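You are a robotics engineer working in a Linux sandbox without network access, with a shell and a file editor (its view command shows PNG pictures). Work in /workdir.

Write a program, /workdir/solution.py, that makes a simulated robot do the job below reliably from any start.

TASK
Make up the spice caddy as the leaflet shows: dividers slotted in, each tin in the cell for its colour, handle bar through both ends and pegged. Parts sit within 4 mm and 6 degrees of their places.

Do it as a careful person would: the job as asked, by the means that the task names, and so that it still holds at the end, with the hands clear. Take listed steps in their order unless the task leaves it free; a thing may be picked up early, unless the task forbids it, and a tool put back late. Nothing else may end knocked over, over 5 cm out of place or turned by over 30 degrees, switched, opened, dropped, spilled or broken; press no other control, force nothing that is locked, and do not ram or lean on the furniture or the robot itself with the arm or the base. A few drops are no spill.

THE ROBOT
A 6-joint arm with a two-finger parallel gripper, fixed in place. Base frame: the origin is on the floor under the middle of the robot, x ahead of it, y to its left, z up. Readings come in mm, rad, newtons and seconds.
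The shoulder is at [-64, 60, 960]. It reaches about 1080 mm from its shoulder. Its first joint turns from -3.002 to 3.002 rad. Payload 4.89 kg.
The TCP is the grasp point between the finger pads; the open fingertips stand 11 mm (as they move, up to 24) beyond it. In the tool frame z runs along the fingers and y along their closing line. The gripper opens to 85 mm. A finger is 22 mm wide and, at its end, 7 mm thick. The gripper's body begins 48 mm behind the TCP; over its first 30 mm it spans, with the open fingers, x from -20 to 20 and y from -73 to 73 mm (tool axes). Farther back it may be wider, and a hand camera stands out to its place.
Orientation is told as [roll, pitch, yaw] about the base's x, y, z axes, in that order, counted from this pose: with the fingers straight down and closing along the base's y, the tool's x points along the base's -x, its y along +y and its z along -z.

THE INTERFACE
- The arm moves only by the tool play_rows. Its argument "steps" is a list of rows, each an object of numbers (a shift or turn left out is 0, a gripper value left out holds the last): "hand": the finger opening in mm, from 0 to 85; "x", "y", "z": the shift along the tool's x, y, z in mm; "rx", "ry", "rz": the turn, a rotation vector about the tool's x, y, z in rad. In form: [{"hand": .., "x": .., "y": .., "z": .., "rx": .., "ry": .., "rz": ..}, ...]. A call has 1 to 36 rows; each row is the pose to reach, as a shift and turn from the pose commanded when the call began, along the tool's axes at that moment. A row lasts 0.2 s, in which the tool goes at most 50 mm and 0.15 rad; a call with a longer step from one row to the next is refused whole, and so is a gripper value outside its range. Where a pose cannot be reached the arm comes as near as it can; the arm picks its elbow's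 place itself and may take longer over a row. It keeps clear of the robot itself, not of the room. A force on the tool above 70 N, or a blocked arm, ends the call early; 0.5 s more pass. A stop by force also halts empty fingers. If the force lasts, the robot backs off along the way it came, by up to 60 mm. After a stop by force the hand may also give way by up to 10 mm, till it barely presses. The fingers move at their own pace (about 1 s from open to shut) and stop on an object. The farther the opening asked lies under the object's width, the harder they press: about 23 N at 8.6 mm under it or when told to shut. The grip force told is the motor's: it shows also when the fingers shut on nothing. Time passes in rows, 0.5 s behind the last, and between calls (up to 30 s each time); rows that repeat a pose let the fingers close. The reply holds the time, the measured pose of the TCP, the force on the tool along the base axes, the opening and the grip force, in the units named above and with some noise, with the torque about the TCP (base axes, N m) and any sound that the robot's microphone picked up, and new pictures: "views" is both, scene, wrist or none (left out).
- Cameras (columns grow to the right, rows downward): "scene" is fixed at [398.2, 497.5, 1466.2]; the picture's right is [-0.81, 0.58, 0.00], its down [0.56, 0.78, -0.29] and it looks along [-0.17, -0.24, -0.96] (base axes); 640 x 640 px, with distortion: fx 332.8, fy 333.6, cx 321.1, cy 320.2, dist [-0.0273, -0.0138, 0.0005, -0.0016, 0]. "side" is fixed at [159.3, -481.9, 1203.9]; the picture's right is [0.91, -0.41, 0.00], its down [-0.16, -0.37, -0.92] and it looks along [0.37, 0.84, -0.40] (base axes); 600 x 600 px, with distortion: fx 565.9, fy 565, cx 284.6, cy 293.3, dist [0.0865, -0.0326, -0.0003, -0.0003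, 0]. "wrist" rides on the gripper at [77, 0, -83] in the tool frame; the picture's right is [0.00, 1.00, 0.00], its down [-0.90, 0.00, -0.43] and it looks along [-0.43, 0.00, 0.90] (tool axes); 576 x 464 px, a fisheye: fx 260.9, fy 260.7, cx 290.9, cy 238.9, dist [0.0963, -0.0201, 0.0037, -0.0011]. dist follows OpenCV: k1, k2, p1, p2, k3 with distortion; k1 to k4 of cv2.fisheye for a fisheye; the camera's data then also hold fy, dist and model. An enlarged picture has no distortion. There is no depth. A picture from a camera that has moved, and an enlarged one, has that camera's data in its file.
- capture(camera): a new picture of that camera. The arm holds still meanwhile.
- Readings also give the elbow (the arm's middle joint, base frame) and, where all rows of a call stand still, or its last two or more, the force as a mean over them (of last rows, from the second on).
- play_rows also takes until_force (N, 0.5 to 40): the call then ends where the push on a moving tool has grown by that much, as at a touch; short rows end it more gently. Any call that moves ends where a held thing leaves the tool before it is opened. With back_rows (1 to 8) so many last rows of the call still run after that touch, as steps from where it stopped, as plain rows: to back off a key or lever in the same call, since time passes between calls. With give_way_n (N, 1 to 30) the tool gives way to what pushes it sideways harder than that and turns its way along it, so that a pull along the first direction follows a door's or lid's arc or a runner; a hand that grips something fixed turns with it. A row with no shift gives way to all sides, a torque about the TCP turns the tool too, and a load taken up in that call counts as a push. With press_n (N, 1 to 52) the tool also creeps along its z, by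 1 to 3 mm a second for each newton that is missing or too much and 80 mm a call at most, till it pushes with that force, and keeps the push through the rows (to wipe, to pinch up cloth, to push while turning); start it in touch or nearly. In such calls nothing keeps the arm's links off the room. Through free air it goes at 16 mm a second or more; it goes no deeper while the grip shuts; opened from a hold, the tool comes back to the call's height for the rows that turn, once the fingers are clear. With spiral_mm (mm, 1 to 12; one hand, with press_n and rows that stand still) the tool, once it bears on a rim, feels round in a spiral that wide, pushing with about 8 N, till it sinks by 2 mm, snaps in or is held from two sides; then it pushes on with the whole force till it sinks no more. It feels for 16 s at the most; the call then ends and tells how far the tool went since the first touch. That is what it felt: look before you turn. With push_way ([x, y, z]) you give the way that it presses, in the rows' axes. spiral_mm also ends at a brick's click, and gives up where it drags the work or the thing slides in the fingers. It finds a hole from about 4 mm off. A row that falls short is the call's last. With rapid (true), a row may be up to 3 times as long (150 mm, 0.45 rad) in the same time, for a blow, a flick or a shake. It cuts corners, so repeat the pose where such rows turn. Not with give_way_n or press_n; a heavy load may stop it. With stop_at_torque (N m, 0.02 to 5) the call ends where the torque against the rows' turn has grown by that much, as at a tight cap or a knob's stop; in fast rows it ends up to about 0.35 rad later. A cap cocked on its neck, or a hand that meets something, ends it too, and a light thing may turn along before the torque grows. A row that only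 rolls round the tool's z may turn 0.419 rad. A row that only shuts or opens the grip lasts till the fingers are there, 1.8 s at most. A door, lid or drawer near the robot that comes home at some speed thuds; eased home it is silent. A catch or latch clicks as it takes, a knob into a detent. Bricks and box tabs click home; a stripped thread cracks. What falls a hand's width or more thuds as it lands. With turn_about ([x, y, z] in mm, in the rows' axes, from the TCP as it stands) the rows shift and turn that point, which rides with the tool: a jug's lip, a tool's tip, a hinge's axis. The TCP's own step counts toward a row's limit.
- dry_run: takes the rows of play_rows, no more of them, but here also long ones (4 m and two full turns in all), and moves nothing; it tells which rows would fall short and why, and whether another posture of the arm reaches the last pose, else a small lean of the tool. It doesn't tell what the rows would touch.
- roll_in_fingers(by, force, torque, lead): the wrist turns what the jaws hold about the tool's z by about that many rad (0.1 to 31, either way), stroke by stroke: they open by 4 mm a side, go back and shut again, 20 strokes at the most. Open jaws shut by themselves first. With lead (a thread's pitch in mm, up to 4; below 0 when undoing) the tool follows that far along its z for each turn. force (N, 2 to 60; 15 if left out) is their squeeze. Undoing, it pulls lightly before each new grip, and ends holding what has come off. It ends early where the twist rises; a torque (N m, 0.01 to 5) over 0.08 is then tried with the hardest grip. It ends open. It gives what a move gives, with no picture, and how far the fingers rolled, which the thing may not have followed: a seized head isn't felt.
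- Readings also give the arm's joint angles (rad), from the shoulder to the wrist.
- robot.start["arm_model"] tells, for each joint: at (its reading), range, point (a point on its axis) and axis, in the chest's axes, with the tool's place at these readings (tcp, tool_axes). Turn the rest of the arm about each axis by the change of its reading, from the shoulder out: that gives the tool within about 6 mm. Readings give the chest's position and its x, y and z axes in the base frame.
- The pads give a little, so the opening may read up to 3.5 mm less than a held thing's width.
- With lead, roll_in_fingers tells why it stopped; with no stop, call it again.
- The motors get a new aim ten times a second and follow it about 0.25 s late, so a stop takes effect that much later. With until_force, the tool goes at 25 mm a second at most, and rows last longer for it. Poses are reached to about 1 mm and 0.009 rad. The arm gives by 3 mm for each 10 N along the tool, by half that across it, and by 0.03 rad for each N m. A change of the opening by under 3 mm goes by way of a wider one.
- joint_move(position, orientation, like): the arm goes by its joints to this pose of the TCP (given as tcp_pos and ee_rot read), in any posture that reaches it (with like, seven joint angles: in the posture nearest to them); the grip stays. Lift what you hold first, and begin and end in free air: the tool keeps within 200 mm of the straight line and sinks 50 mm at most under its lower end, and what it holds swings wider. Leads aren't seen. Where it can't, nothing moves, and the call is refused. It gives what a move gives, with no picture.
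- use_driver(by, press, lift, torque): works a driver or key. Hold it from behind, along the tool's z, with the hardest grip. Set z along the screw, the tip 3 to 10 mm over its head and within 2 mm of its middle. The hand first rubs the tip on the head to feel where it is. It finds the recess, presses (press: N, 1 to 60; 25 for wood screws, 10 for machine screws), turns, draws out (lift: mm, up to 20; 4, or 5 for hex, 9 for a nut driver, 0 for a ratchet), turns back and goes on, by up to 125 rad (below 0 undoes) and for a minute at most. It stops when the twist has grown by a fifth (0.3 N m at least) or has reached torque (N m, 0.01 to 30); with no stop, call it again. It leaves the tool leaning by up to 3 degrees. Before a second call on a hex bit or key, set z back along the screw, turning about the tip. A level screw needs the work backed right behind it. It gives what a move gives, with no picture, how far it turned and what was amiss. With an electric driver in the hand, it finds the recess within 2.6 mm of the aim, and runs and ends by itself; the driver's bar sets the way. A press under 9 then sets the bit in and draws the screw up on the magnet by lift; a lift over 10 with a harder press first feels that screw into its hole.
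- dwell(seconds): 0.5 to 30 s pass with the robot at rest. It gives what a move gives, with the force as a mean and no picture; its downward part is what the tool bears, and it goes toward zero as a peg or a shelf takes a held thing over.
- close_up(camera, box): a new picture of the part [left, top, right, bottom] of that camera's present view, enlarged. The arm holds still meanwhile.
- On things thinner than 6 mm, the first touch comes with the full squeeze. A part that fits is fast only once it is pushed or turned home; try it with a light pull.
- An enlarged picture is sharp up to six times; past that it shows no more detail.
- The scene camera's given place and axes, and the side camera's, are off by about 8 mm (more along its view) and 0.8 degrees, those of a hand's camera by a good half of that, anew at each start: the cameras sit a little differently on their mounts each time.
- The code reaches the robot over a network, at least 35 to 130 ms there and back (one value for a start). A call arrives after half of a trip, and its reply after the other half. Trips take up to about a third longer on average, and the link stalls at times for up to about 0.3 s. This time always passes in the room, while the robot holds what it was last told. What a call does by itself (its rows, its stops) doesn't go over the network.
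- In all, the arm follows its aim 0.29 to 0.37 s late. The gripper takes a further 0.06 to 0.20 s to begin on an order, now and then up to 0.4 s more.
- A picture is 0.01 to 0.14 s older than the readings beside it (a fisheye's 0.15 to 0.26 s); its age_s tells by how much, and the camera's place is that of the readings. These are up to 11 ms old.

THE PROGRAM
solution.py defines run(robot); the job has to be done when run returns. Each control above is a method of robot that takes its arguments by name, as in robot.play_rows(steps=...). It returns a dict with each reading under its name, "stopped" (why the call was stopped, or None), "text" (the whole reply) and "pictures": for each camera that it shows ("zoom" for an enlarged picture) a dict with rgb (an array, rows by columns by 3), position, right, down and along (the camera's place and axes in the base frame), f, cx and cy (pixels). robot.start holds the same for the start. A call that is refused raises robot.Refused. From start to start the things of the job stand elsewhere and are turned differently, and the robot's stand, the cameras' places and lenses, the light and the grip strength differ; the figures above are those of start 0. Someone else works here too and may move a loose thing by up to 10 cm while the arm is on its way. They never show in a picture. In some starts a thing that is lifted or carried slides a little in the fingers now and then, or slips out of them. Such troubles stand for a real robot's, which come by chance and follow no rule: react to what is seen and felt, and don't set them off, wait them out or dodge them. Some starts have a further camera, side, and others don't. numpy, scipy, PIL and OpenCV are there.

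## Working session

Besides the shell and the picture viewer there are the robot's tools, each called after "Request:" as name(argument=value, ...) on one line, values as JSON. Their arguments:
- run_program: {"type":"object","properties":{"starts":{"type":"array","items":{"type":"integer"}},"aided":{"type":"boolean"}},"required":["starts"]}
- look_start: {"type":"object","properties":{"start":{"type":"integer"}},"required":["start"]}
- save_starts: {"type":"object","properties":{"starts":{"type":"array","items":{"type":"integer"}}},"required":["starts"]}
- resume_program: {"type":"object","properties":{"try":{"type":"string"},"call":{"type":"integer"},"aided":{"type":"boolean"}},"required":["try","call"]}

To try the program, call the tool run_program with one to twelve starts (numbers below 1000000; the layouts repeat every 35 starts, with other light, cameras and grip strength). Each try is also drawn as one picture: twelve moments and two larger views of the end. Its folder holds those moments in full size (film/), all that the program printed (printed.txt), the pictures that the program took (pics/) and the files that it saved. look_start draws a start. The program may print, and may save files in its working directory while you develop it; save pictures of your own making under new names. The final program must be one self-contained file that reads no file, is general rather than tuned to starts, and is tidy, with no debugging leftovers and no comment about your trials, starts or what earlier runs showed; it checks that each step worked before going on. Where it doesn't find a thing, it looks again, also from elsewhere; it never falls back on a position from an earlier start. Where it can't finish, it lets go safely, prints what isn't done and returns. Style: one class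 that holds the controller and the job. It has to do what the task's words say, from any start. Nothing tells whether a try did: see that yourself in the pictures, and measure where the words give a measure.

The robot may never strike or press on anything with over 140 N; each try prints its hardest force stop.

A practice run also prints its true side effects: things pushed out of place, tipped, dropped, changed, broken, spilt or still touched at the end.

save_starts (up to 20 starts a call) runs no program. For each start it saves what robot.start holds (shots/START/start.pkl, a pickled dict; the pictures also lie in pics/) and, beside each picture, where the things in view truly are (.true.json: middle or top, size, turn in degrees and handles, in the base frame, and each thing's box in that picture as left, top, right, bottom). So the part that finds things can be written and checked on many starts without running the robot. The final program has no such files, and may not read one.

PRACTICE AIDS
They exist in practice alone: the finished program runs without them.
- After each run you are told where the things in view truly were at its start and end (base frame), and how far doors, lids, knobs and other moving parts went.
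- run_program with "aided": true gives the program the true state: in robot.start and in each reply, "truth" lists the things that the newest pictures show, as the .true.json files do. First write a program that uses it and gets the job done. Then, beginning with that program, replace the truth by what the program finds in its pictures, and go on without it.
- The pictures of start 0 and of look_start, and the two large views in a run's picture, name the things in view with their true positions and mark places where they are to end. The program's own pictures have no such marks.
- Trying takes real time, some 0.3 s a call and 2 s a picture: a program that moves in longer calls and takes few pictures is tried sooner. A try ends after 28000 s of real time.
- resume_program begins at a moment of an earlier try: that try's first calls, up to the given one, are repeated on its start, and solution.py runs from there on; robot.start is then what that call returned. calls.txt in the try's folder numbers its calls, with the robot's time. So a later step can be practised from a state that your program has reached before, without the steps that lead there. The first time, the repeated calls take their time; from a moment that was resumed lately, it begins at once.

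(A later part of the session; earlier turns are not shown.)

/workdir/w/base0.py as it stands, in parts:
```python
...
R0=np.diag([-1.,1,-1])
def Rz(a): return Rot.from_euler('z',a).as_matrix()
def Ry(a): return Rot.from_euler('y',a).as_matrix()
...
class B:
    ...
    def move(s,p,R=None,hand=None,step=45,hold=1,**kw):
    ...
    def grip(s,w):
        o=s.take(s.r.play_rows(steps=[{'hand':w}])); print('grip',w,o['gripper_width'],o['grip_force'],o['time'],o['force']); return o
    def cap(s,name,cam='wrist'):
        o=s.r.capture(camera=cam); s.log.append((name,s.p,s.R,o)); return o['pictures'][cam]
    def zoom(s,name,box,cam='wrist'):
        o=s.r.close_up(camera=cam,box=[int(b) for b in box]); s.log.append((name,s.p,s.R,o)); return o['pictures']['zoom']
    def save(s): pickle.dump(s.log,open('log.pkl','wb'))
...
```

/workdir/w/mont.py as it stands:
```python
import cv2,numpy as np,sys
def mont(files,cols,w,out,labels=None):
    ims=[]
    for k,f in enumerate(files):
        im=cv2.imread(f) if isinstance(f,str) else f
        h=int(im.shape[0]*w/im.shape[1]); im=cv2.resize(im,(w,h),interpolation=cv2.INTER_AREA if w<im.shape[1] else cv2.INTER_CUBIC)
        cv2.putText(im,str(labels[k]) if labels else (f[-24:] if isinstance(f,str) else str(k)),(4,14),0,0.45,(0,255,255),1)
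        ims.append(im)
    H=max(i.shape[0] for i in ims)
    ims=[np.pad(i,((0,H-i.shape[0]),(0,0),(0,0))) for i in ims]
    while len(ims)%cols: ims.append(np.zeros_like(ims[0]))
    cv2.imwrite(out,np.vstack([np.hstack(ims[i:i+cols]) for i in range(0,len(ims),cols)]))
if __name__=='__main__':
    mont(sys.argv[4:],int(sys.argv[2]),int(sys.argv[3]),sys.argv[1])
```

View /workdir/w/m1.jpg

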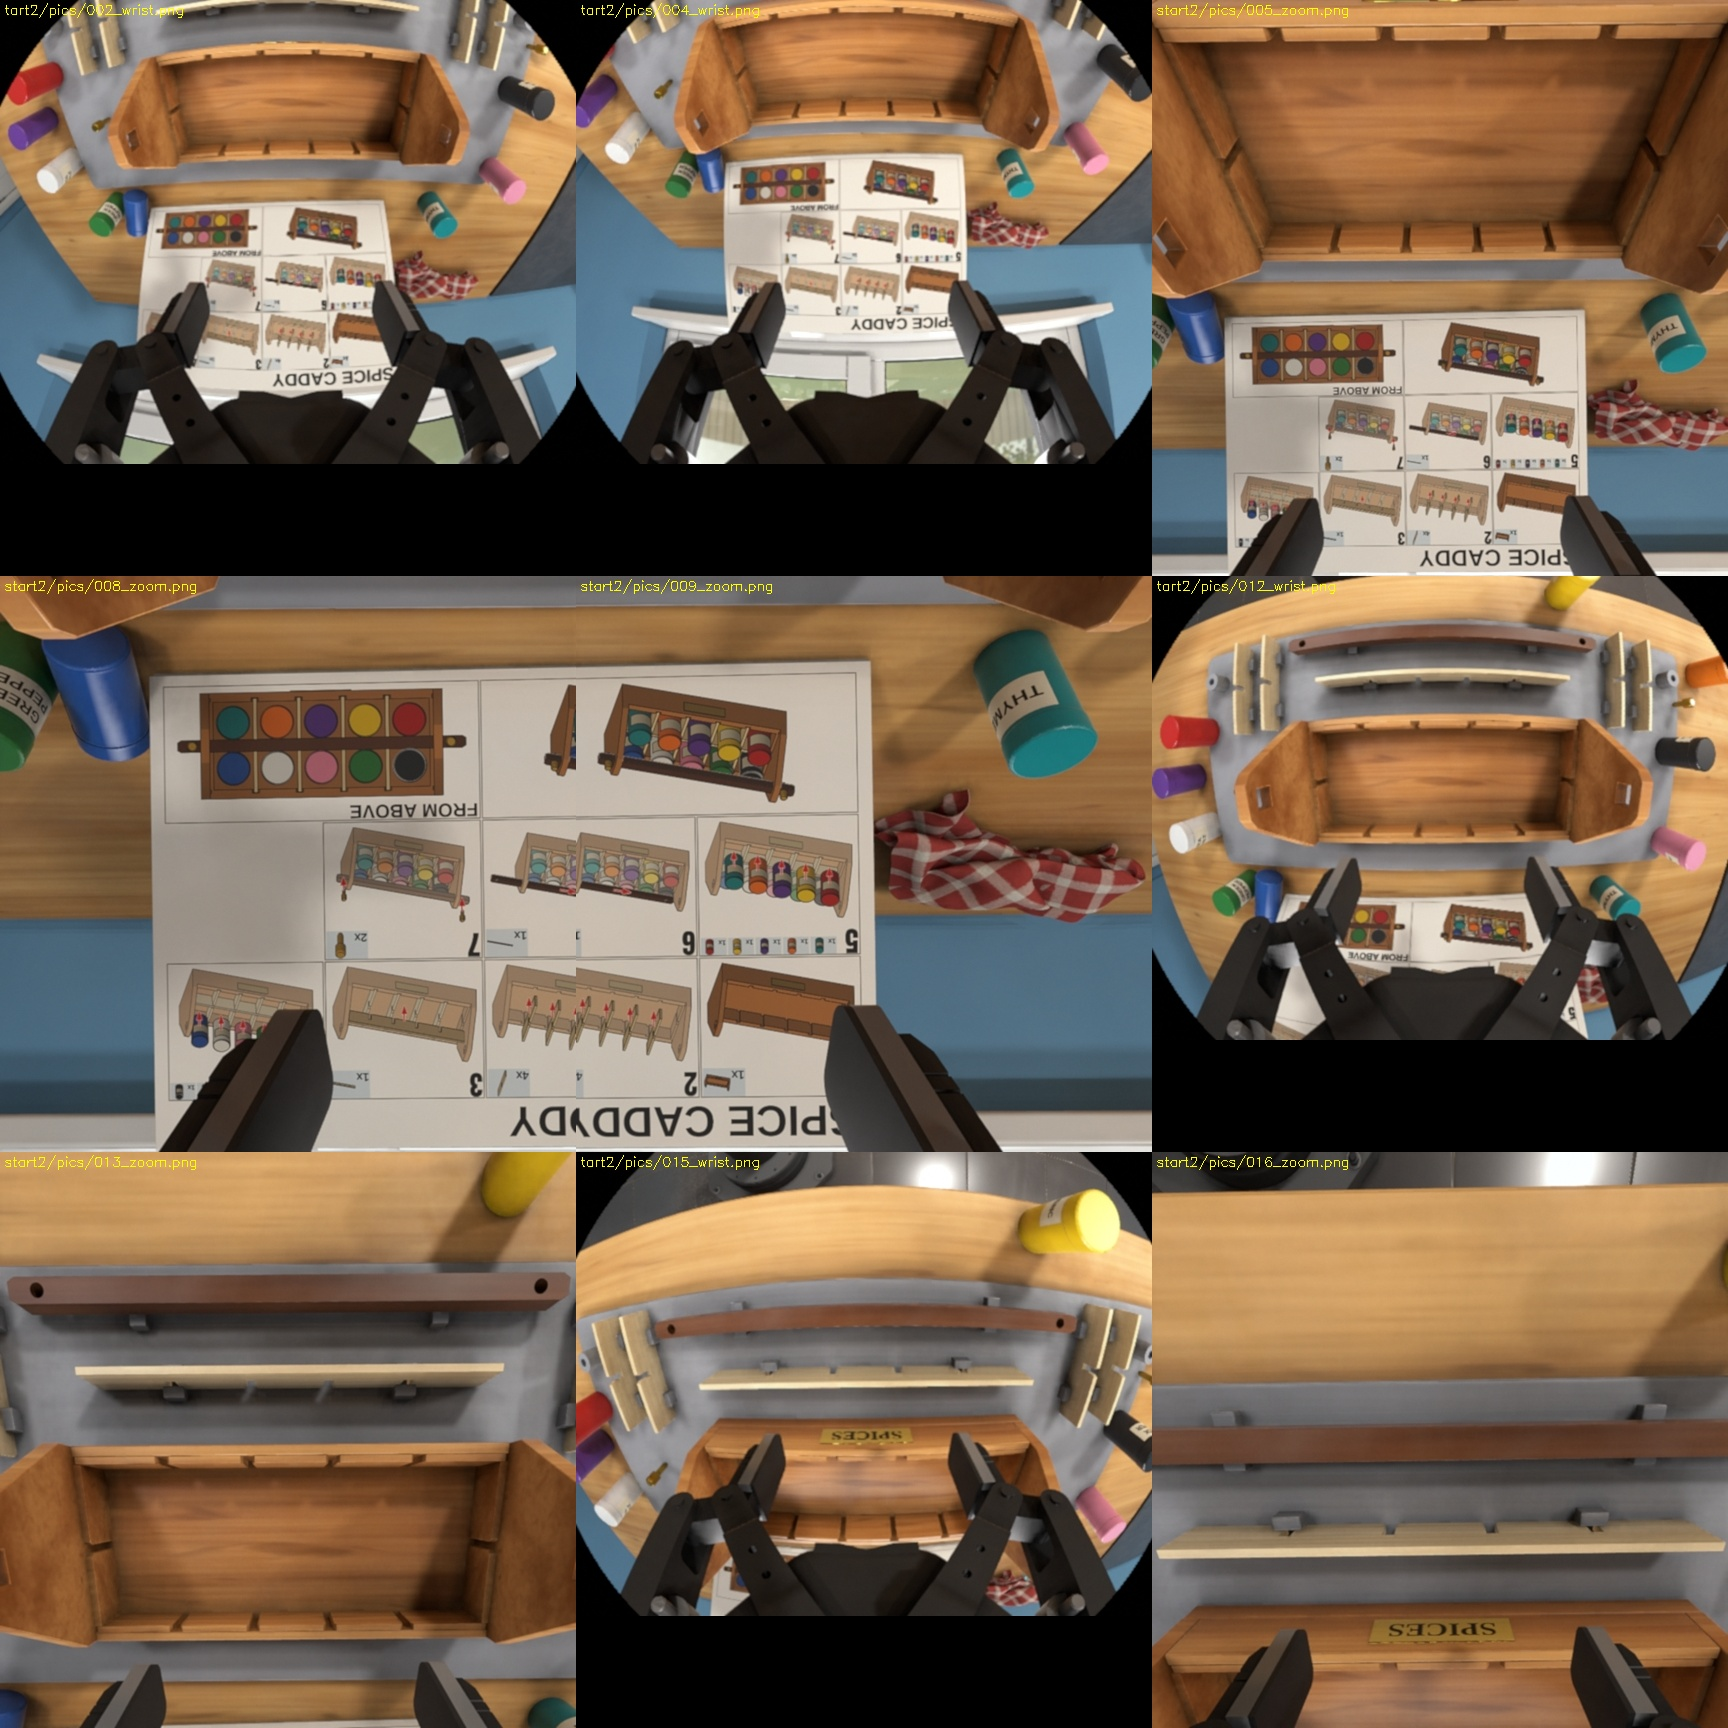

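View /workdir/w/m2.jpg

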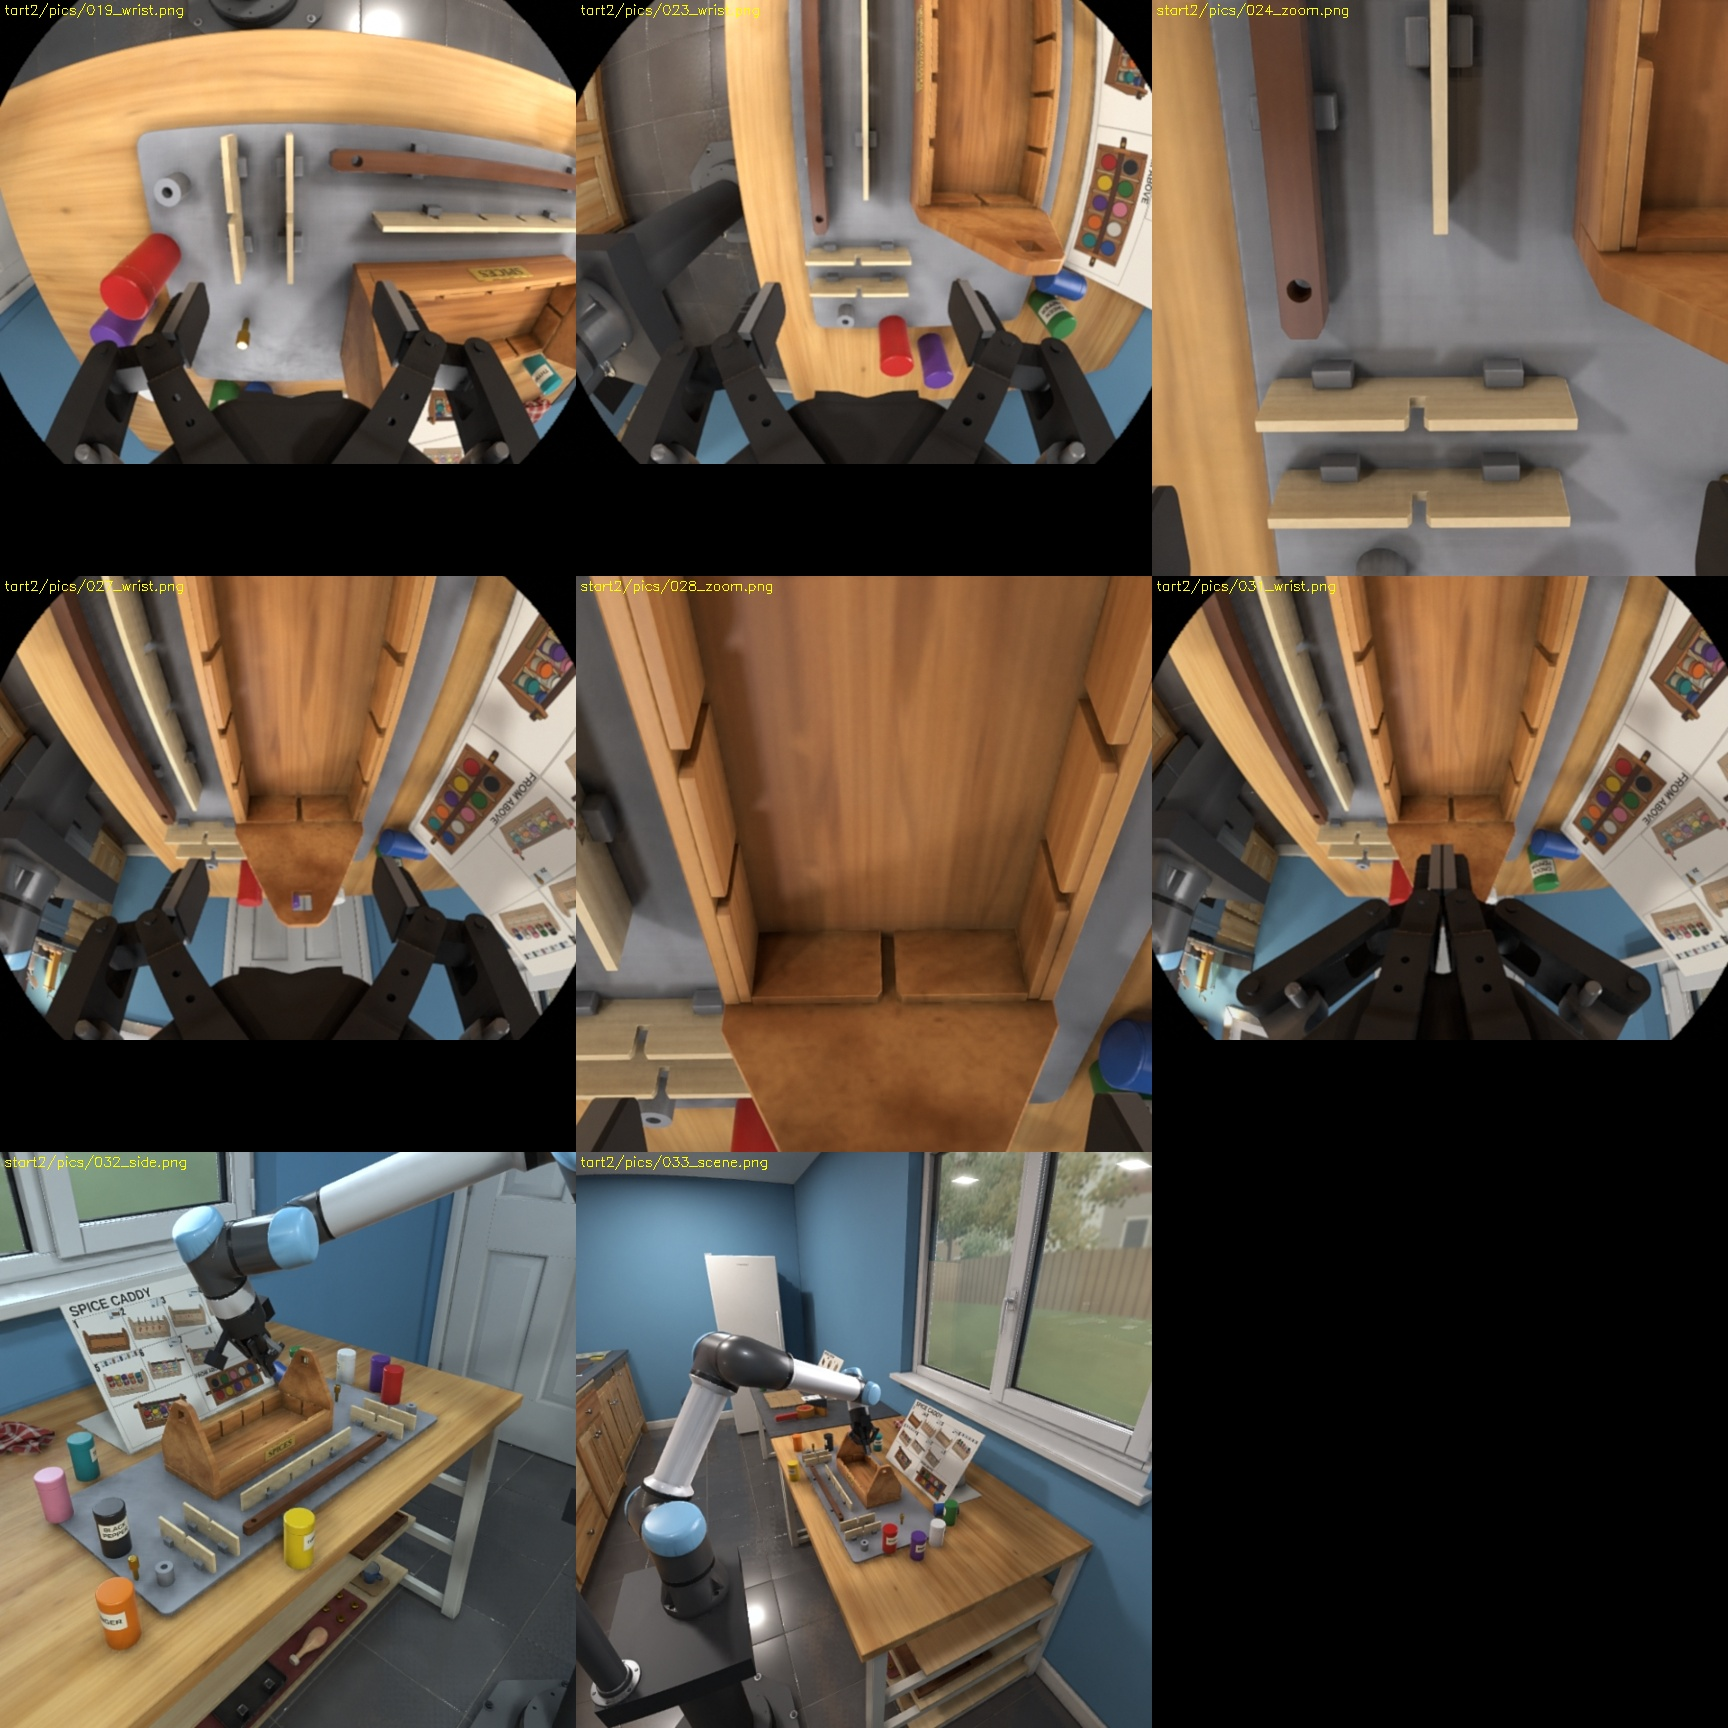

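```bash
cd /workdir; python3 -c "
import pickle,numpy as np
from scipy.spatial.transform import Rotation as Rot
np.set_printoptions(precision=4,suppress=True,linewidth=200)
for n,p,R,o in pickle.load(open('runs/003_start2/log.pkl','rb')):
    for k,c in o['pictures'].items():
        print(n,k,R.T@(c['position']-p),R.T@c['along'],R.T@c['right'],c['f'],c['age_s'])
"
cat > w/rect.py <<'E'
import pickle,json,glob,numpy as np,cv2,sys
sys.path.insert(0,'w')
from mont import mont
def proj(c,P):
    q=(np.array(P,float)-c['position'])@np.array([c['right'],c['down'],c['along']]).T
    k=c['dist']
    x=q[...,0]/q[...,2];y=q[...,1]/q[...,2];r2=x*x+y*y
    g=1+k[0]*r2+k[1]*r2**2
    return np.stack([c['cx']+c['f']*(x*g+2*k[2]*x*y+k[3]*(r2+2*x*x)),c['cy']+c['fy']*(y*g+k[2]*(r2+2*y*y)+2*k[3]*x*y)],-1)
ims=[]
for i in range(35):
    s=pickle.load(open(f'shots/{i}/start.pkl','rb'))
    L=[t for t in json.load(open(f'shots/{i}/pics/000_side.true.json'))['things'] if t['name']=='long divider'][0]
    a=np.radians(L['yaw']+90); R=np.array([[np.cos(a),-np.sin(a),0],[np.sin(a),np.cos(a),0],[0,0,1]])
    P=np.array([[x,y,z] for x in(-160,360) for y in(-480,480) for z in(-20,70)])@R.T+L['centre']
    c=s['pictures']['side'];u=proj(c,P); lo=np.clip(u.min(0),0,600).astype(int);hi=np.clip(u.max(0),0,600).astype(int)
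    m=np.clip((lo[1]+hi[1])//2,180,420)
    ims.append(c['rgb'][m-180:m+180,:,::-1].copy())
mont(ims[10:22],3,640,'w/m1.jpg',list(range(10,22)))
mont(ims[22:35],3,640,'w/m2.jpg',list(range(22,35)))
E
python3 w/rect.py
```

```text
leaf wrist [ 77.4508   0.7257 -81.4248] [-0.4302 -0.0001  0.9028] [0.0006 1.     0.0005] 260.9 0.238
leaf2 wrist [ 77.6581   0.3214 -82.0188] [-0.4291  0.002   0.9032] [ 0.0016  1.     -0.0014] 260.9 0.235
z zoom [ 77.5758   0.3214 -81.962 ] [-0.4289  0.0019  0.9033] [ 0.0016  1.     -0.0013] 365.3 0.245
z zoom [ 77.576    0.2214 -81.9617] [-0.4288  0.0018  0.9034] [ 0.0017  1.     -0.0012] 652.5 0.228
z zoom [ 77.576    0.2214 -81.9617] [-0.4287  0.0018  0.9035] [ 0.0017  1.     -0.0012] 655.3 0.245
z zoom [ 77.576    0.2214 -81.9617] [-0.4286  0.0017  0.9035] [ 0.0017  1.     -0.0012] 675.9 0.241
z zoom [ 77.576    0.2214 -81.9617] [-0.4286  0.0017  0.9035] [ 0.0017  1.     -0.0012] 678.8 0.251
top wrist [ 76.7465   0.5002 -81.5555] [-0.4293  0.0003  0.9032] [0.0008 1.     0.    ] 260.9 0.247
z zoom [ 76.8446   0.5003 -81.536 ] [-0.4295  0.0004  0.9031] [ 0.0008  1.     -0.0001] 382.5 0.234
long wrist [ 76.942    0.1554 -81.8113] [-0.4306  0.001   0.9026] [ 0.0005  1.     -0.0009] 260.9 0.231
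z zoom [ 76.8415   0.0559 -81.812 ] [-0.4308  0.0011  0.9025] [ 0.0005  1.     -0.001 ] 398.0 0.241
short wrist [ 77.437    0.8358 -81.4512] [-0.4299 -0.001   0.9029] [-0.0001  1.      0.0011] 260.9 0.227
short2 wrist [ 77.0008  -0.5247 -81.4991] [-0.4297 -0.0005  0.903 ] [0.0009 1.     0.001 ] 260.9 0.229
z zoom [ 77.0008  -0.5247 -81.4991] [-0.4298 -0.0004  0.9029] [0.0012 1.     0.001 ] 781.4 0.249
end wrist [ 77.7837  -0.9273 -81.917 ] [-0.4301  0.0015  0.9028] [ 0.0014  1.     -0.0011] 260.9 0.246
z zoom [ 77.7837  -0.9273 -81.917 ] [-0.43    0.0015  0.9029] [ 0.0014  1.     -0.001 ] 670.8 0.229
shut wrist [ 77.7838  -0.8273 -81.9166] [-0.43    0.0014  0.9029] [ 0.0013  1.     -0.001 ] 260.9 0.259
s side [ 376.5285 -626.9359 -658.6628] [-0.3022  0.5872  0.751 ] [-0.6041 -0.7273  0.3256] 562.7 0.061
s scene [-1091.3082  -423.5522   -35.552 ] [0.9288 0.3706 0.003 ] [-0.3635  0.9093  0.2027] 353.7 0.036
```

View /workdir/w/m1.jpg

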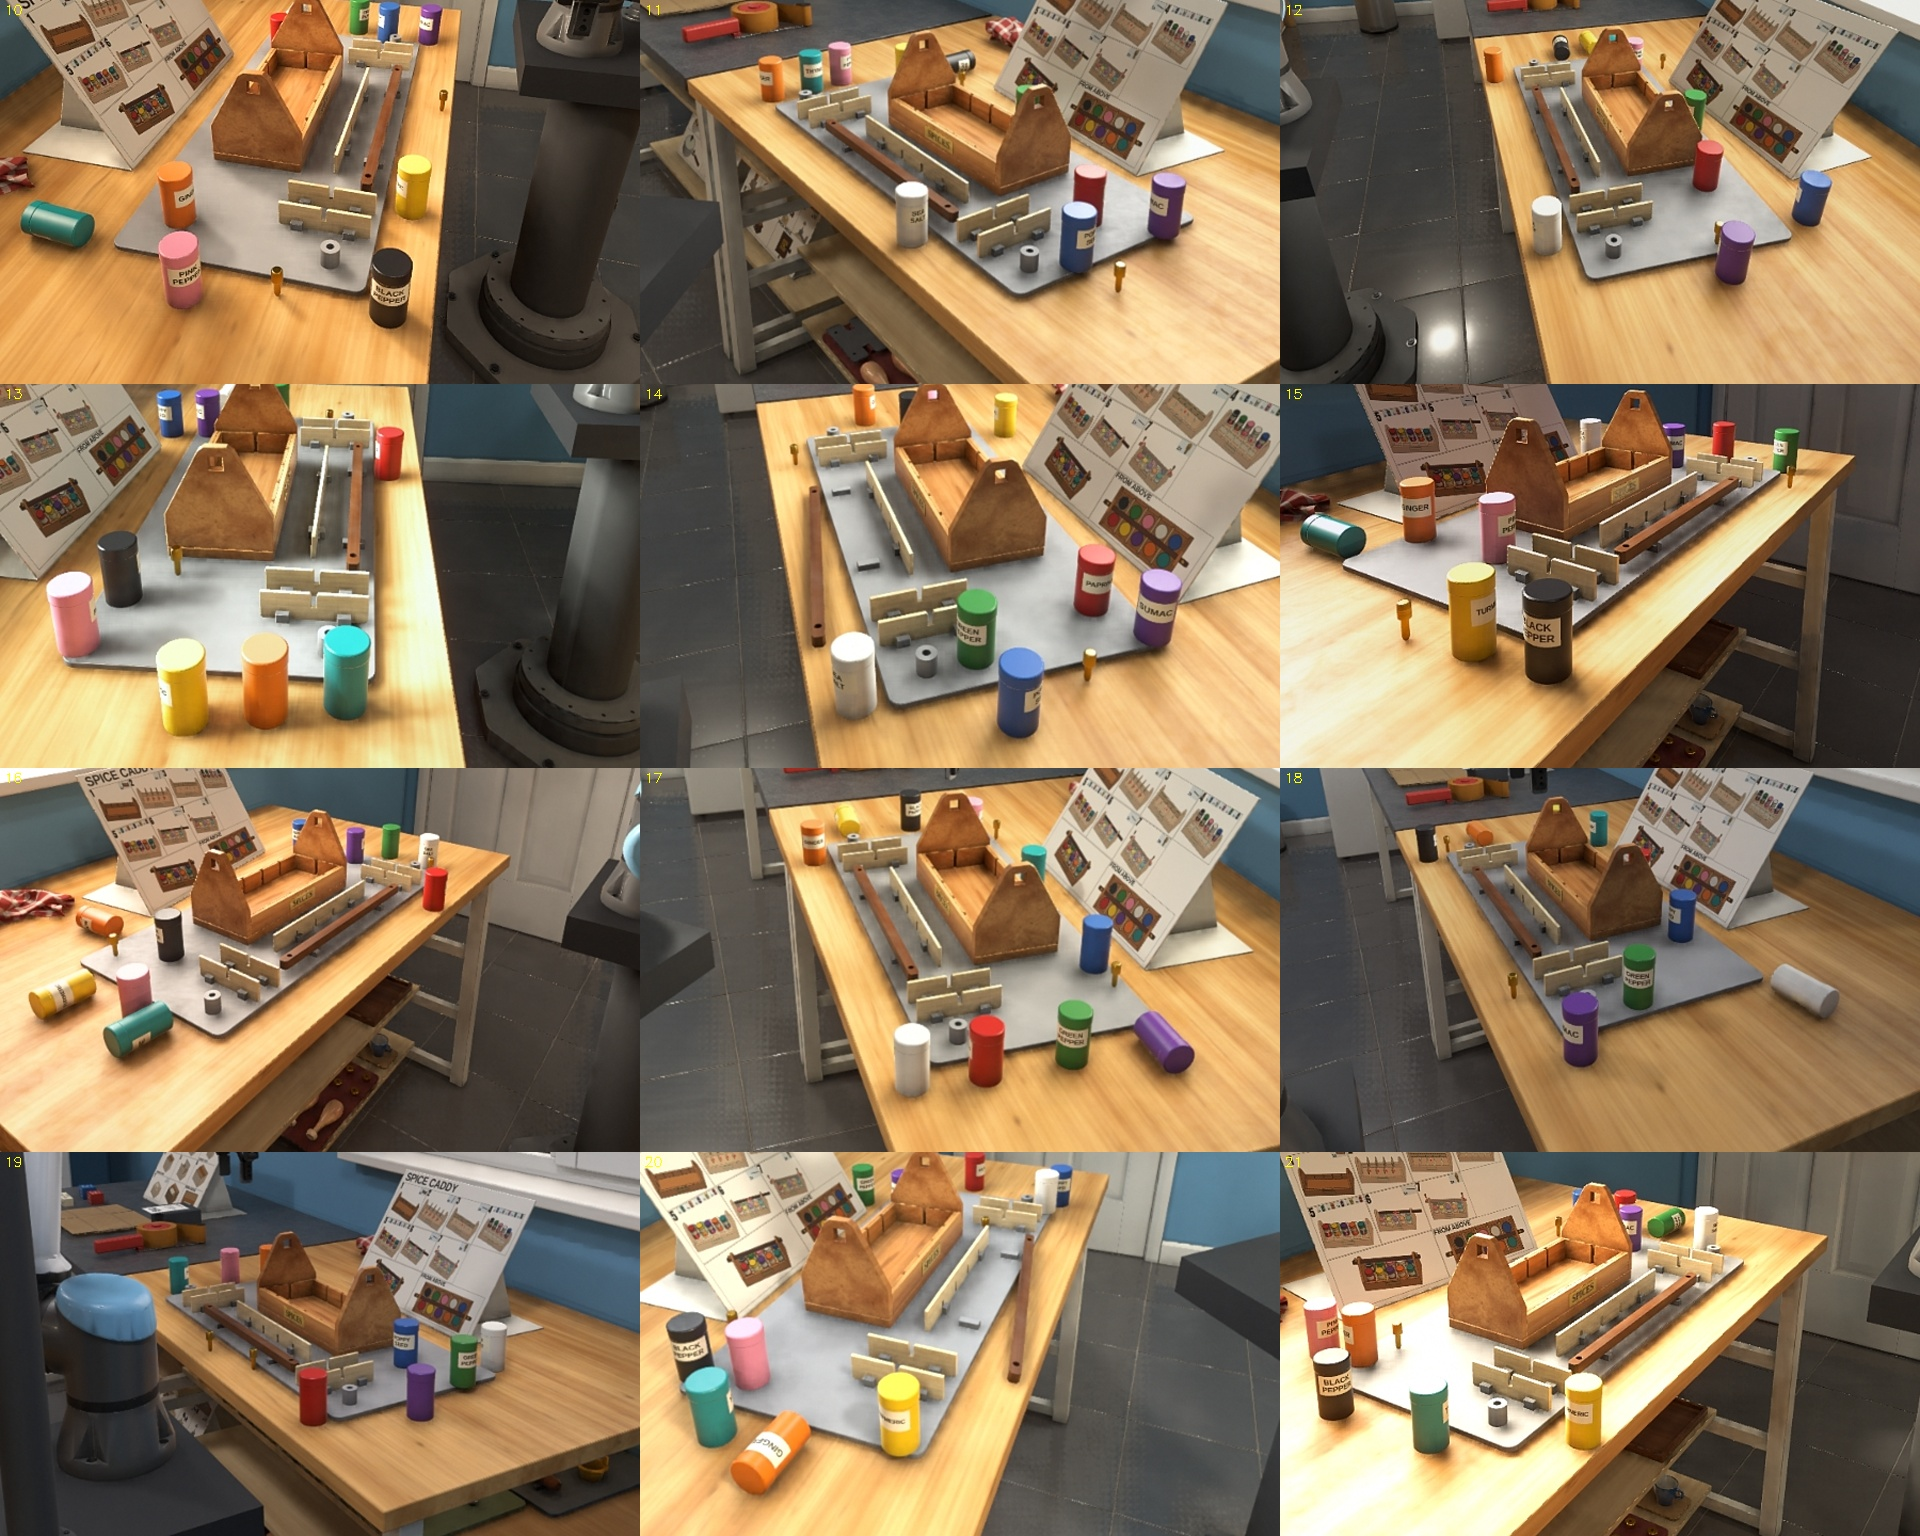

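View /workdir/w/m2.jpg

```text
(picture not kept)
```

```bash
cd /workdir; cat > w/truth.py <<'E'
import pickle,json,glob,numpy as np
def truth(i):
    T={}
    for f in glob.glob(f'/workdir/shots/{i%35}/pics/*.true.json'):
        for t in json.load(open(f))['things']: T[(t['name'],tuple(t['centre']))]=t
    T=list(T.values())
    L=[t for t in T if t['name']=='long divider'][0]
    a=np.radians(L['yaw']+90); R=np.array([[np.cos(a),-np.sin(a),0],[np.sin(a),np.cos(a),0],[0,0,1]])
    O=np.array([*L['centre'][:2],750.])
    return T,O,R,a
if __name__=='__main__':
  for i in range(35):
    T,O,R,a=truth(i)
    d=sorted([(int(np.hypot(t['centre'][0]-60,t['centre'][1])),t['name'][:4],'LYING %d'%((t['yaw']-np.degrees(np.arctan2(t['centre'][1],t['centre'][0]-60)))%180) if t['tilt']>10 else '') for t in T if 'tin' in t['name']])
    P=np.array([t['centre'][:2] for t in T if 'tin' in t['name']]); D=np.linalg.norm(P[:,None]-P,axis=2)+np.eye(10)*999
    print(i,(R.T@([60,0,750]-O))[:2].round(),d[0],d[-3:],'mind %.0f'%D.min(),[x for x in d[1:-3] if x[2]],[ (t['tilt'],t['centre'][2]) for t in T if 0<t['tilt']<80])
E
python3 w/truth.py; python3 - <<'E'
import pickle
for i in (1,2,11):
    print(pickle.load(open(f'/workdir/shots/{i}/start.pkl','rb'))['arm_model'])
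E
```

```text
0 [-380. -380.] (329, 'gree', 'LYING 14') [(827, 'pink', ''), (952, 'blac', ''), (963, 'yell', '')] mind 77 [] []
1 [-580. -330.] (470, 'red ', '') [(934, 'teal', ''), (1057, 'pink', ''), (1057, 'yell', '')] mind 87 [] []
2 [-480. -330.] (518, 'red ', '') [(863, 'blac', ''), (969, 'teal', ''), (970, 'pink', '')] mind 45 [(781, 'blue', 'LYING 67')] []
3 [-480. -430.] (507, 'whit', '') [(992, 'teal', ''), (1026, 'blac', ''), (1046, 'pink', '')] mind 71 [(710, 'blue', 'LYING 3')] []
4 [-530. -330.] (589, 'purp', 'LYING 14') [(861, 'pink', ''), (1039, 'teal', 'LYING 131'), (1060, 'yell', '')] mind 74 [(616, 'blac', 'LYING 36'), (748, 'blue', 'LYING 12')] []
5 [-580.  270.] (472, 'yell', '') [(896, 'red ', ''), (1038, 'blue', 'LYING 45'), (1058, 'gree', 'LYING 119')] mind 99 [(595, 'oran', 'LYING 166')] []
6 [-430. -380.] (394, 'red ', '') [(881, 'oran', 'LYING 118'), (963, 'yell', ''), (991, 'pink', 'LYING 51')] mind 79 [] []
7 [-380. -430.] (304, 'whit', '') [(893, 'blac', ''), (913, 'teal', ''), (933, 'yell', '')] mind 72 [] []
8 [-580.  170.] (464, 'yell', '') [(877, 'red ', ''), (881, 'gree', ''), (989, 'blue', '')] mind 87 [] []
9 [-530. -330.] (418, 'red ', '') [(877, 'yell', ''), (993, 'teal', ''), (1043, 'blac', '')] mind 87 [(856, 'pink', 'LYING 150')] []
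10 [-380. -330.] (291, 'purp', '') [(840, 'oran', ''), (893, 'pink', ''), (982, 'teal', 'LYING 40')] mind 88 [(601, 'whit', 'LYING 8')] []
11 [-547.   62.] (493, 'whit', '') [(786, 'gree', ''), (840, 'purp', ''), (897, 'blac', 'LYING 72')] mind 68 [] []
12 [-580.  170.] (472, 'oran', '') [(845, 'red ', ''), (900, 'purp', ''), (1006, 'blue', '')] mind 59 [(689, 'blac', 'LYING 149'), (773, 'yell', 'LYING 162'), (822, 'teal', 'LYING 164')] []
13 [-530. -380.] (492, 'red ', '') [(976, 'blac', ''), (1017, 'yell', ''), (1048, 'pink', '')] mind 76 [(753, 'whit', 'LYING 179')] []
14 [-380. -430.] (283, 'whit', '') [(953, 'oran', ''), (985, 'yell', ''), (1043, 'pink', 'LYING 115')] mind 80 [] []
15 [-480. -230.] (440, 'gree', '') [(779, 'whit', ''), (854, 'oran', ''), (962, 'teal', 'LYING 53')] mind 81 [] []
16 [-480. -330.] (369, 'red ', '') [(895, 'teal', 'LYING 118'), (997, 'oran', 'LYING 58'), (998, 'yell', 'LYING 126')] mind 51 [] []
17 [-547.   62.] (497, 'oran', '') [(793, 'gree', ''), (819, 'blue', ''), (905, 'purp', 'LYING 32')] mind 93 [(645, 'yell', 'LYING 141')] []
18 [-430. -480.] (370, 'purp', '') [(1015, 'oran', 'LYING 122'), (1034, 'yell', ''), (1043, 'teal', '')] mind 113 [(691, 'whit', 'LYING 4')] []
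19 [-430. -380.] (330, 'red ', '') [(925, 'yell', ''), (950, 'pink', ''), (990, 'oran', '')] mind 82 [] []
20 [-548.  -37.] (560, 'whit', '') [(827, 'teal', ''), (870, 'blac', ''), (877, 'gree', '')] mind 66 [(764, 'oran', 'LYING 140')] [(9, 754.0)]
21 [-430. -380.] (447, 'whit', '') [(943, 'oran', ''), (982, 'blac', ''), (996, 'pink', '')] mind 73 [(554, 'gree', 'LYING 177')] []
22 [-380. -430.] (402, 'whit', '') [(958, 'pink', 'LYING 41'), (980, 'yell', ''), (982, 'teal', '')] mind 88 [(532, 'gree', 'LYING 1'), (708, 'purp', 'LYING 85')] []
23 [-548.  -37.] (526, 'blac', '') [(811, 'pink', ''), (871, 'teal', ''), (925, 'purp', 'LYING 75')] mind 66 [] []
24 [-580.  170.] (493, 'yell', '') [(861, 'gree', ''), (900, 'teal', 'LYING 84'), (987, 'red ', '')] mind 78 [] []
25 [-480. -330.] (359, 'gree', '') [(877, 'pink', ''), (945, 'yell', ''), (962, 'teal', '')] mind 112 [(703, 'blue', 'LYING 8')] []
26 [-480. -480.] (421, 'gree', '') [(920, 'yell', ''), (1004, 'blac', ''), (1025, 'teal', '')] mind 100 [(518, 'whit', 'LYING 172'), (809, 'purp', 'LYING 76')] []
27 [-430. -380.] (520, 'gree', '') [(912, 'blac', ''), (963, 'teal', ''), (976, 'oran', '')] mind 76 [(756, 'yell', 'LYING 24')] []
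28 [-480. -330.] (370, 'purp', '') [(870, 'blac', ''), (917, 'yell', ''), (1008, 'pink', '')] mind 122 [] []
29 [-430. -330.] (443, 'purp', '') [(824, 'teal', ''), (846, 'oran', ''), (940, 'pink', '')] mind 101 [(663, 'blue', 'LYING 10')] []
30 [-580.   70.] (579, 'whit', '') [(810, 'blue', ''), (843, 'oran', ''), (910, 'yell', '')] mind 71 [(636, 'teal', 'LYING 145'), (777, 'purp', 'LYING 43')] []
31 [-430. -380.] (374, 'gree', '') [(909, 'oran', 'LYING 117'), (965, 'teal', ''), (974, 'blac', '')] mind 106 [(666, 'blue', 'LYING 5'), (759, 'purp', 'LYING 85')] []
32 [-430. -380.] (378, 'blue', '') [(900, 'yell', ''), (956, 'teal', ''), (973, 'pink', '')] mind 95 [(714, 'red ', 'LYING 31')] []
33 [-530. -380.] (422, 'whit', '') [(935, 'oran', ''), (1006, 'teal', ''), (1043, 'blac', '')] mind 92 [(518, 'red ', 'LYING 10')] []
34 [-430. -380.] (388, 'blue', 'LYING 2') [(938, 'yell', ''), (974, 'oran', 'LYING 130'), (1009, 'teal', '')] mind 53 [(637, 'gree', 'LYING 4')] []
{'at': [0.83671, 0.11048, 0.0, 1.58249, 1.69297, 1.5708, 0.83671], 'range': [[-2.96706, 2.96706], [-1.65806, 1.95477], [0.0, 0.0], [0.03491, 2.86234], [-1.15192, 4.76475], [-2.96706, 2.96706], [-3.05433, 3.05433]], 'point': [[60.0, 0.0, 0.0], [-42.5, 92.4, 0.0], [-42.5, 92.4, 0.0], [86.2, 39.5, 422.4], [346.8, 328.3, 374.7], [252.5, 413.4, 374.7], [319.5, 487.7, 274.7]], 'axis': [[0.0, 0.0, 1.0], [-0.7424, 0.6699, 0.0], [0.0, 0.0, 0.0], [-0.7424, 0.6699, 0.0], [0.7424, -0.6699, 0.0], [-0.6699, -0.7424, 0.0], [0.0, 0.0, -1.0]], 'slides': [False, False, False, False, False, False, False], 'tcp': [319.5, 487.7, 132.6], 'tool_axes': [[-1.0, 0.0, 0.0], [0.0, 1.0, 0.0], [0.0, 0.0, -1.0]]}
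{'at': [-0.17977, -0.11921, 0.0, 1.78216, 1.66365, 1.5701, -0.17977], 'range': [[-2.96706, 2.96706], [-1.65806, 1.95477], [0.0, 0.0], [0.03491, 2.86234], [-1.15192, 4.76475], [-2.96706, 2.96706], [-3.05433, 3.05433]], 'point': [[60.0, 0.0, 0.0], [84.7, 135.8, 0.0], [84.7, 135.8, 0.0], [11.6, 15.9, 422.0], [395.6, -53.9, 385.9], [418.3, 71.1, 385.9], [516.8, 53.2, 286.0]], 'axis': [[0.0, 0.0, 1.0], [0.1788, 0.9839, 0.0], [0.0, 0.0, 0.0], [0.1788, 0.9839, 0.0], [-0.1788, -0.9839, 0.0], [-0.9839, 0.1788, -0.0007], [0.0008, 0.0006, -1.0]], 'slides': [False, False, False, False, False, False, False], 'tcp': [516.9, 53.3, 143.9], 'tool_axes': [[-1.0, -0.0001, -0.0008], [-0.0001, 1.0, 0.0006], [0.0008, 0.0006, -1.0]]}
{'at': [-0.74491, 0.18972, 0.0, 1.61181, 1.80153, 1.5708, -0.74491], 'range': [[-2.96706, 2.96706], [-1.65806, 1.95477], [0.0, 0.0], [0.03491, 2.86234], [-1.15192, 4.76475], [-2.96706, 2.96706], [-3.05433, 3.05433]], 'point': [[60.0, 0.0, 0.0], [153.6, 101.4, 0.0], [153.6, 101.4, 0.0], [123.7, -49.2, 417.4], [404.2, -307.9, 327.7], [490.3, -214.5, 327.7], [563.8, -282.3, 227.7]], 'axis': [[0.0, 0.0, 1.0], [0.6779, 0.7351, 0.0], [0.0, 0.0, 0.0], [0.6779, 0.7351, 0.0], [-0.6779, -0.7351, 0.0], [-0.7351, 0.6779, -0.0001], [0.0001, 0.0, -1.0]], 'slides': [False, False, False, False, False, False, False], 'tcp': [563.8, -282.3, 85.7], 'tool_axes': [[-1.0, 0.0, -0.0001], [0.0, 1.0, 0.0], [0.0001, 0.0, -1.0]]}
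```

```bash
cd /workdir; cat >> w/base0.py <<'E'
CAM=np.array([77,0,-82.]); ALONG=np.array([-0.43,0,0.903])
def pproj(c,P):
    q=(np.array(P,float)-c['position'])@np.array([c['right'],c['down'],c['along']]).T
    return np.array([c['cx']+c['f']*q[0]/q[2],c['cy']+c['f']*q[1]/q[2]]),q[2]
def frame(robot):
    L=[t for t in robot.start['truth'] if t['name']=='long divider'][0]
    M=Rz(np.radians(L['yaw']+90)); O=np.array([*L['centre'][:2],750.])
    return M,(lambda x,y,z:O+M@np.array([x,y,z],float))
def aim(b,target,R,dist,up=0.25):
    d=R@Ry(up)@ALONG
    b.move(target-d*dist-R@CAM,R,hold=2)
def zoom_at(b,name,c,P,half,cam='wrist'):
    u=proj(c,P) if cam=='wrist' else pproj(c,P)[0]
    h,w=c['rgb'].shape[:2]
    u=np.clip(u,half,[w-half,h-half])
    return b.zoom(name,[u[0]-half,u[1]-half,u[0]+half,u[1]+half],cam)
E
cat w/base0.py > solution.py; cat >> solution.py <<'E'
def run(robot):
    b=B(robot); M,W=frame(robot)
    side=robot.start['pictures']['side']
    C=W(115,0,40)
    for yaw,pitch,dist in [(0,0.2,360),(0,-0.35,380),(0,0.6,380),(-1.57,0.2,360),(-1.57,-0.3,380),(-0.8,-0.2,380),(0.8,-0.2,380),(1.57,0.2,360),(1.57,-0.3,380),(2.9,0.5,380)]:
        aim(b,C,M@Rz(yaw)@Ry(pitch)@R0,dist)
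        c=b.cap('v')
        zoom_at(b,'z',c,W(115,-110,50),65); zoom_at(b,'z',c,W(115,110,50),65)
    # end boards from outside
    for sg in (1,-1):
        b.move(W(100,sg*200,300),M@Rz(0)@R0)
        b.move(W(100,sg*200,300),M@Rz(-sg*1.57)@R0)
        aim(b,W(115,sg*155,125),M@Rz(-sg*1.57)@Ry(-0.75)@R0,200,0.1)
        c=b.cap('end'); zoom_at(b,'z',c,W(115,sg*155,120),50); zoom_at(b,'z',c,W(115,sg*155,70),120)
        b.move(W(100,sg*200,300),M@Rz(-sg*1.57)@R0)
    # peg
    for yaw,pitch in ((0,-0.3),(0.9,-0.4),(-0.3,0.2)):
        b.move(W(60,-250,230),M@Rz(yaw)@R0)
        aim(b,W(140,-260,15),M@Rz(yaw)@Ry(pitch)@R0,250,0.1)
        c=b.cap('peg'); zoom_at(b,'z',c,W(140,-260,15),48)
    # gripper shape
    P=W(-40,100,230); d=P-side['position']; az=np.arctan2(d[1],d[0])
    for yaw,w in ((az,85),(az,45),(az,5),(az+np.pi/2,5)):
        b.move(P,Rz(yaw)@R0); b.grip(w)
        zoom_at(b,'g%d'%w,side,P+[0,0,80],80,'side'); b.cap('gw%d'%w)
    b.cap('s','side')
    b.save()
E
```

```text
(no output)
```

Request:
run_program(starts=[2], aided=true)

```text
start 2: the program ran to its end; ended at 84 s after 83 calls; force stops 0; side effects: none; picture: runs/004_start2/film.png
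truly, at the start (base frame, mm): short divider middle [530.0, 552.0, 768.0], turned 0.0 degrees; short divider middle [530.0, 598.0, 768.0], turned 0.0 degrees; short divider middle [530.0, 108.0, 768.0], turned 0.0 degrees; short divider middle [530.0, 62.0, 768.0], turned 0.0 degrees; long divider middle [540.0, 330.0, 768.0], turned -90.0 degrees; black spice tin middle [615.0, 662.0, 790.0], turned -107.0 degrees; green spice tin middle [824.0, 9.0, 780.0], turned -150.0 degrees; pink spice tin middle [753.0, 679.0, 790.0], turned 88.0 degrees; white spice tin middle [726.0, -53.0, 780.0], turned 140.0 degrees; blue spice tin middle [840.0, 51.0, 761.0], turned 71.0 degrees; red spice tin middle [578.0, -23.0, 790.0], turned 11.0 degrees; yellow spice tin middle [407.0, 489.0, 780.0], turned -55.0 degrees; purple spice tin middle [644.0, -74.0, 780.0], turned 17.0 degrees; orange spice tin middle [482.0, 739.0, 780.0], turned -165.0 degrees; teal spice tin middle [835.0, 583.0, 780.0], turned -16.0 degrees; handle bar middle [488.0, 330.0, 768.0], turned -90.0 degrees
truly, at the end (base frame, mm): short divider middle [530.0, 552.0, 768.0], turned 0.0 degrees; short divider middle [530.0, 598.0, 768.0], turned 0.0 degrees; short divider middle [530.0, 108.0, 768.0], turned 0.0 degrees; short divider middle [530.0, 62.0, 768.0], turned 0.0 degrees; long divider middle [540.0, 330.0, 768.0], turned -90.0 degrees; black spice tin middle [615.0, 662.0, 790.0], turned -107.0 degrees; green spice tin middle [824.0, 9.0, 780.0], turned -150.0 degrees; pink spice tin middle [753.0, 679.0, 790.0], turned 88.0 degrees; white spice tin middle [726.0, -53.0, 780.0], turned 140.0 degrees; blue spice tin middle [840.0, 51.0, 761.0], turned 71.0 degrees; red spice tin middle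 [578.0, -23.0, 790.0], turned 11.0 degrees; yellow spice tin middle [407.0, 489.0, 780.0], turned -55.0 degrees; purple spice tin middle [644.0, -74.0, 780.0], turned 17.0 degrees; orange spice tin middle [482.0, 739.0, 780.0], turned -165.0 degrees; teal spice tin middle [835.0, 583.0, 780.0], turned -16.0 degrees; handle bar middle [488.0, 330.0, 768.0], turned -90.0 degrees
57  0.003 ] None 40.5 [0.3, 0.4, 0.1] 85.5 [0.677, 1.18, 0.0, 0.08, 0.976, 1.916, 2.297]
move [ 640.  530. 1050.] err [-0.8  0.8  1. ] [-0.004  0.003  0.001] None 42.6 [0.1, 0.5, 1.1] 85.5 [0.571, 0.731, 0.0, 0.796, 1.524, 1.573, 2.14]
move [ 640.  130. 1050.] err [-0.9 -0.6 -1. ] [ 0.003  0.004 -0.   ] None 45.9 [-0.4, -0.3, 1.1] 85.5 [-0.009, 0.227, 0.0, 1.557, 1.78, 1.569, -0.009]
move [ 640.  130. 1050.] err [ 0.4  0.1 -0.5] [ 0.003 -0.    -0.003] None 49.4 [-0.3, 0.0, -0.7] 85.5 [-0.009, 0.229, 0.0, 1.555, 1.784, 1.567, -1.576]
move [654.9 109.5 959.2] err [ 0.15 -0.07 -0.51] [-0.003  -0.0051 -0.0008] None 51.8 [0.4, 0.2, 0.2] 85.5 [-0.319, 0.349, 0.0, 1.744, 1.815, 0.867, -1.993]
move [ 640.  130. 1050.] err [ 0.4 -1.2  0.5] [ 0.004  0.004 -0.003] None 54.4 [-0.3, 0.8, 0.7] 85.5 [-0.01, 0.229, 0.0, 1.552, 1.775, 1.567, -1.578]
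move [600.  80. 980.] err [ 0.6  0.3 -0.7] [0.    0.    0.003] None 57.7 [0.3, -0.1, -0.4] 85.5 [-0.101, 0.168, 0.0, 1.819, 1.986, 1.571, -0.105]
move [627.6  70.  909.3] err [-0.79  0.5   0.59] [-0.0048 -0.004   0.0025] None 59.5 [-0.4, 0.1, 0.1] 85.5 [-0.127, 0.225, 0.0, 2.08, 2.608, 1.536, -0.126]
move [600.  80. 980.] err [ 1.2 -1.2 -0.3] [0.0075 0.003  0.002 ] None 62.1 [0.9, 0.4, -0.5] 85.5 [-0.106, 0.169, 0.0, 1.813, 1.979, 1.564, -1.009]
move [638.6  17.9 903.4] err [-0.33  0.84  0.34] [-0.0027 -0.0002 -0.0058] None 63.9 [1.0, 0.9, 0.1] 85.5 [-0.363, 0.26, 0.0, 2.025, 2.416, 1.194, -1.234]
move [600.  80. 980.] err [ 0.1 -0.4 -0.3] [-0.0053 -0.0036  0.005 ] None 66.9 [-1.3, 0.2, 0.2] 85.5 [-0.099, 0.164, 0.0, 1.822, 1.99, 1.576, 0.195]
move [702.2  63.1 916.8] err [-0.85 -0.15 -1.27] [ 0.0009  0.0029 -0.    ] None 68.7 [0.3, -0.3, 0.9] 85.5 [-0.126, 0.538, 0.0, 1.435, 1.772, 1.536, 0.171]
move [500. 430. 980.] err [-0.6 -0.1  1.1] [-0.0015 -0.0014 -0.0029] None 71.9 [-0.5, 0.1, 0.0] 85.5 [0.555, 0.321, 0.0, 1.616, 1.937, 1.573, 1.382]
grip 85 85.5 0.1 72.9 [-1.0, 1.1, -1.0]
move [500. 430. 980.] err [0.8 0.3 0.1] [ 0.      0.     -0.0029] None 74.3 [0.5, 0.1, 0.1] 85.5 [0.555, 0.325, 0.0, 1.614, 1.939, 1.571, 1.381]
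grip 45 45.4 0.1 75.9 [0.5, -0.1, -0.5]
move [500. 430. 980.] err [-0.2  0.5 -0.2] [ 0.      0.     -0.0029] None 77.3 [0.5, 1.1, -0.1] 45.4 [0.555, 0.323, 0.0, 1.614, 1.939, 1.571, 1.382]
grip 5 4.7 0.1 78.9 [-0.3, -0.3, -0.2]
move [500. 430. 980.] err [0.7 0.  0.3] [ 0.0028 -0.0001  0.0003] None 82.5 [-0.1, 0.5, 0.0] 4.7 [0.553, 0.323, 0.0, 1.616, 1.939, 1.569, -0.195]
grip 5 4.7 0.1 83.5 [0.2, 0.5, -0.2]
```

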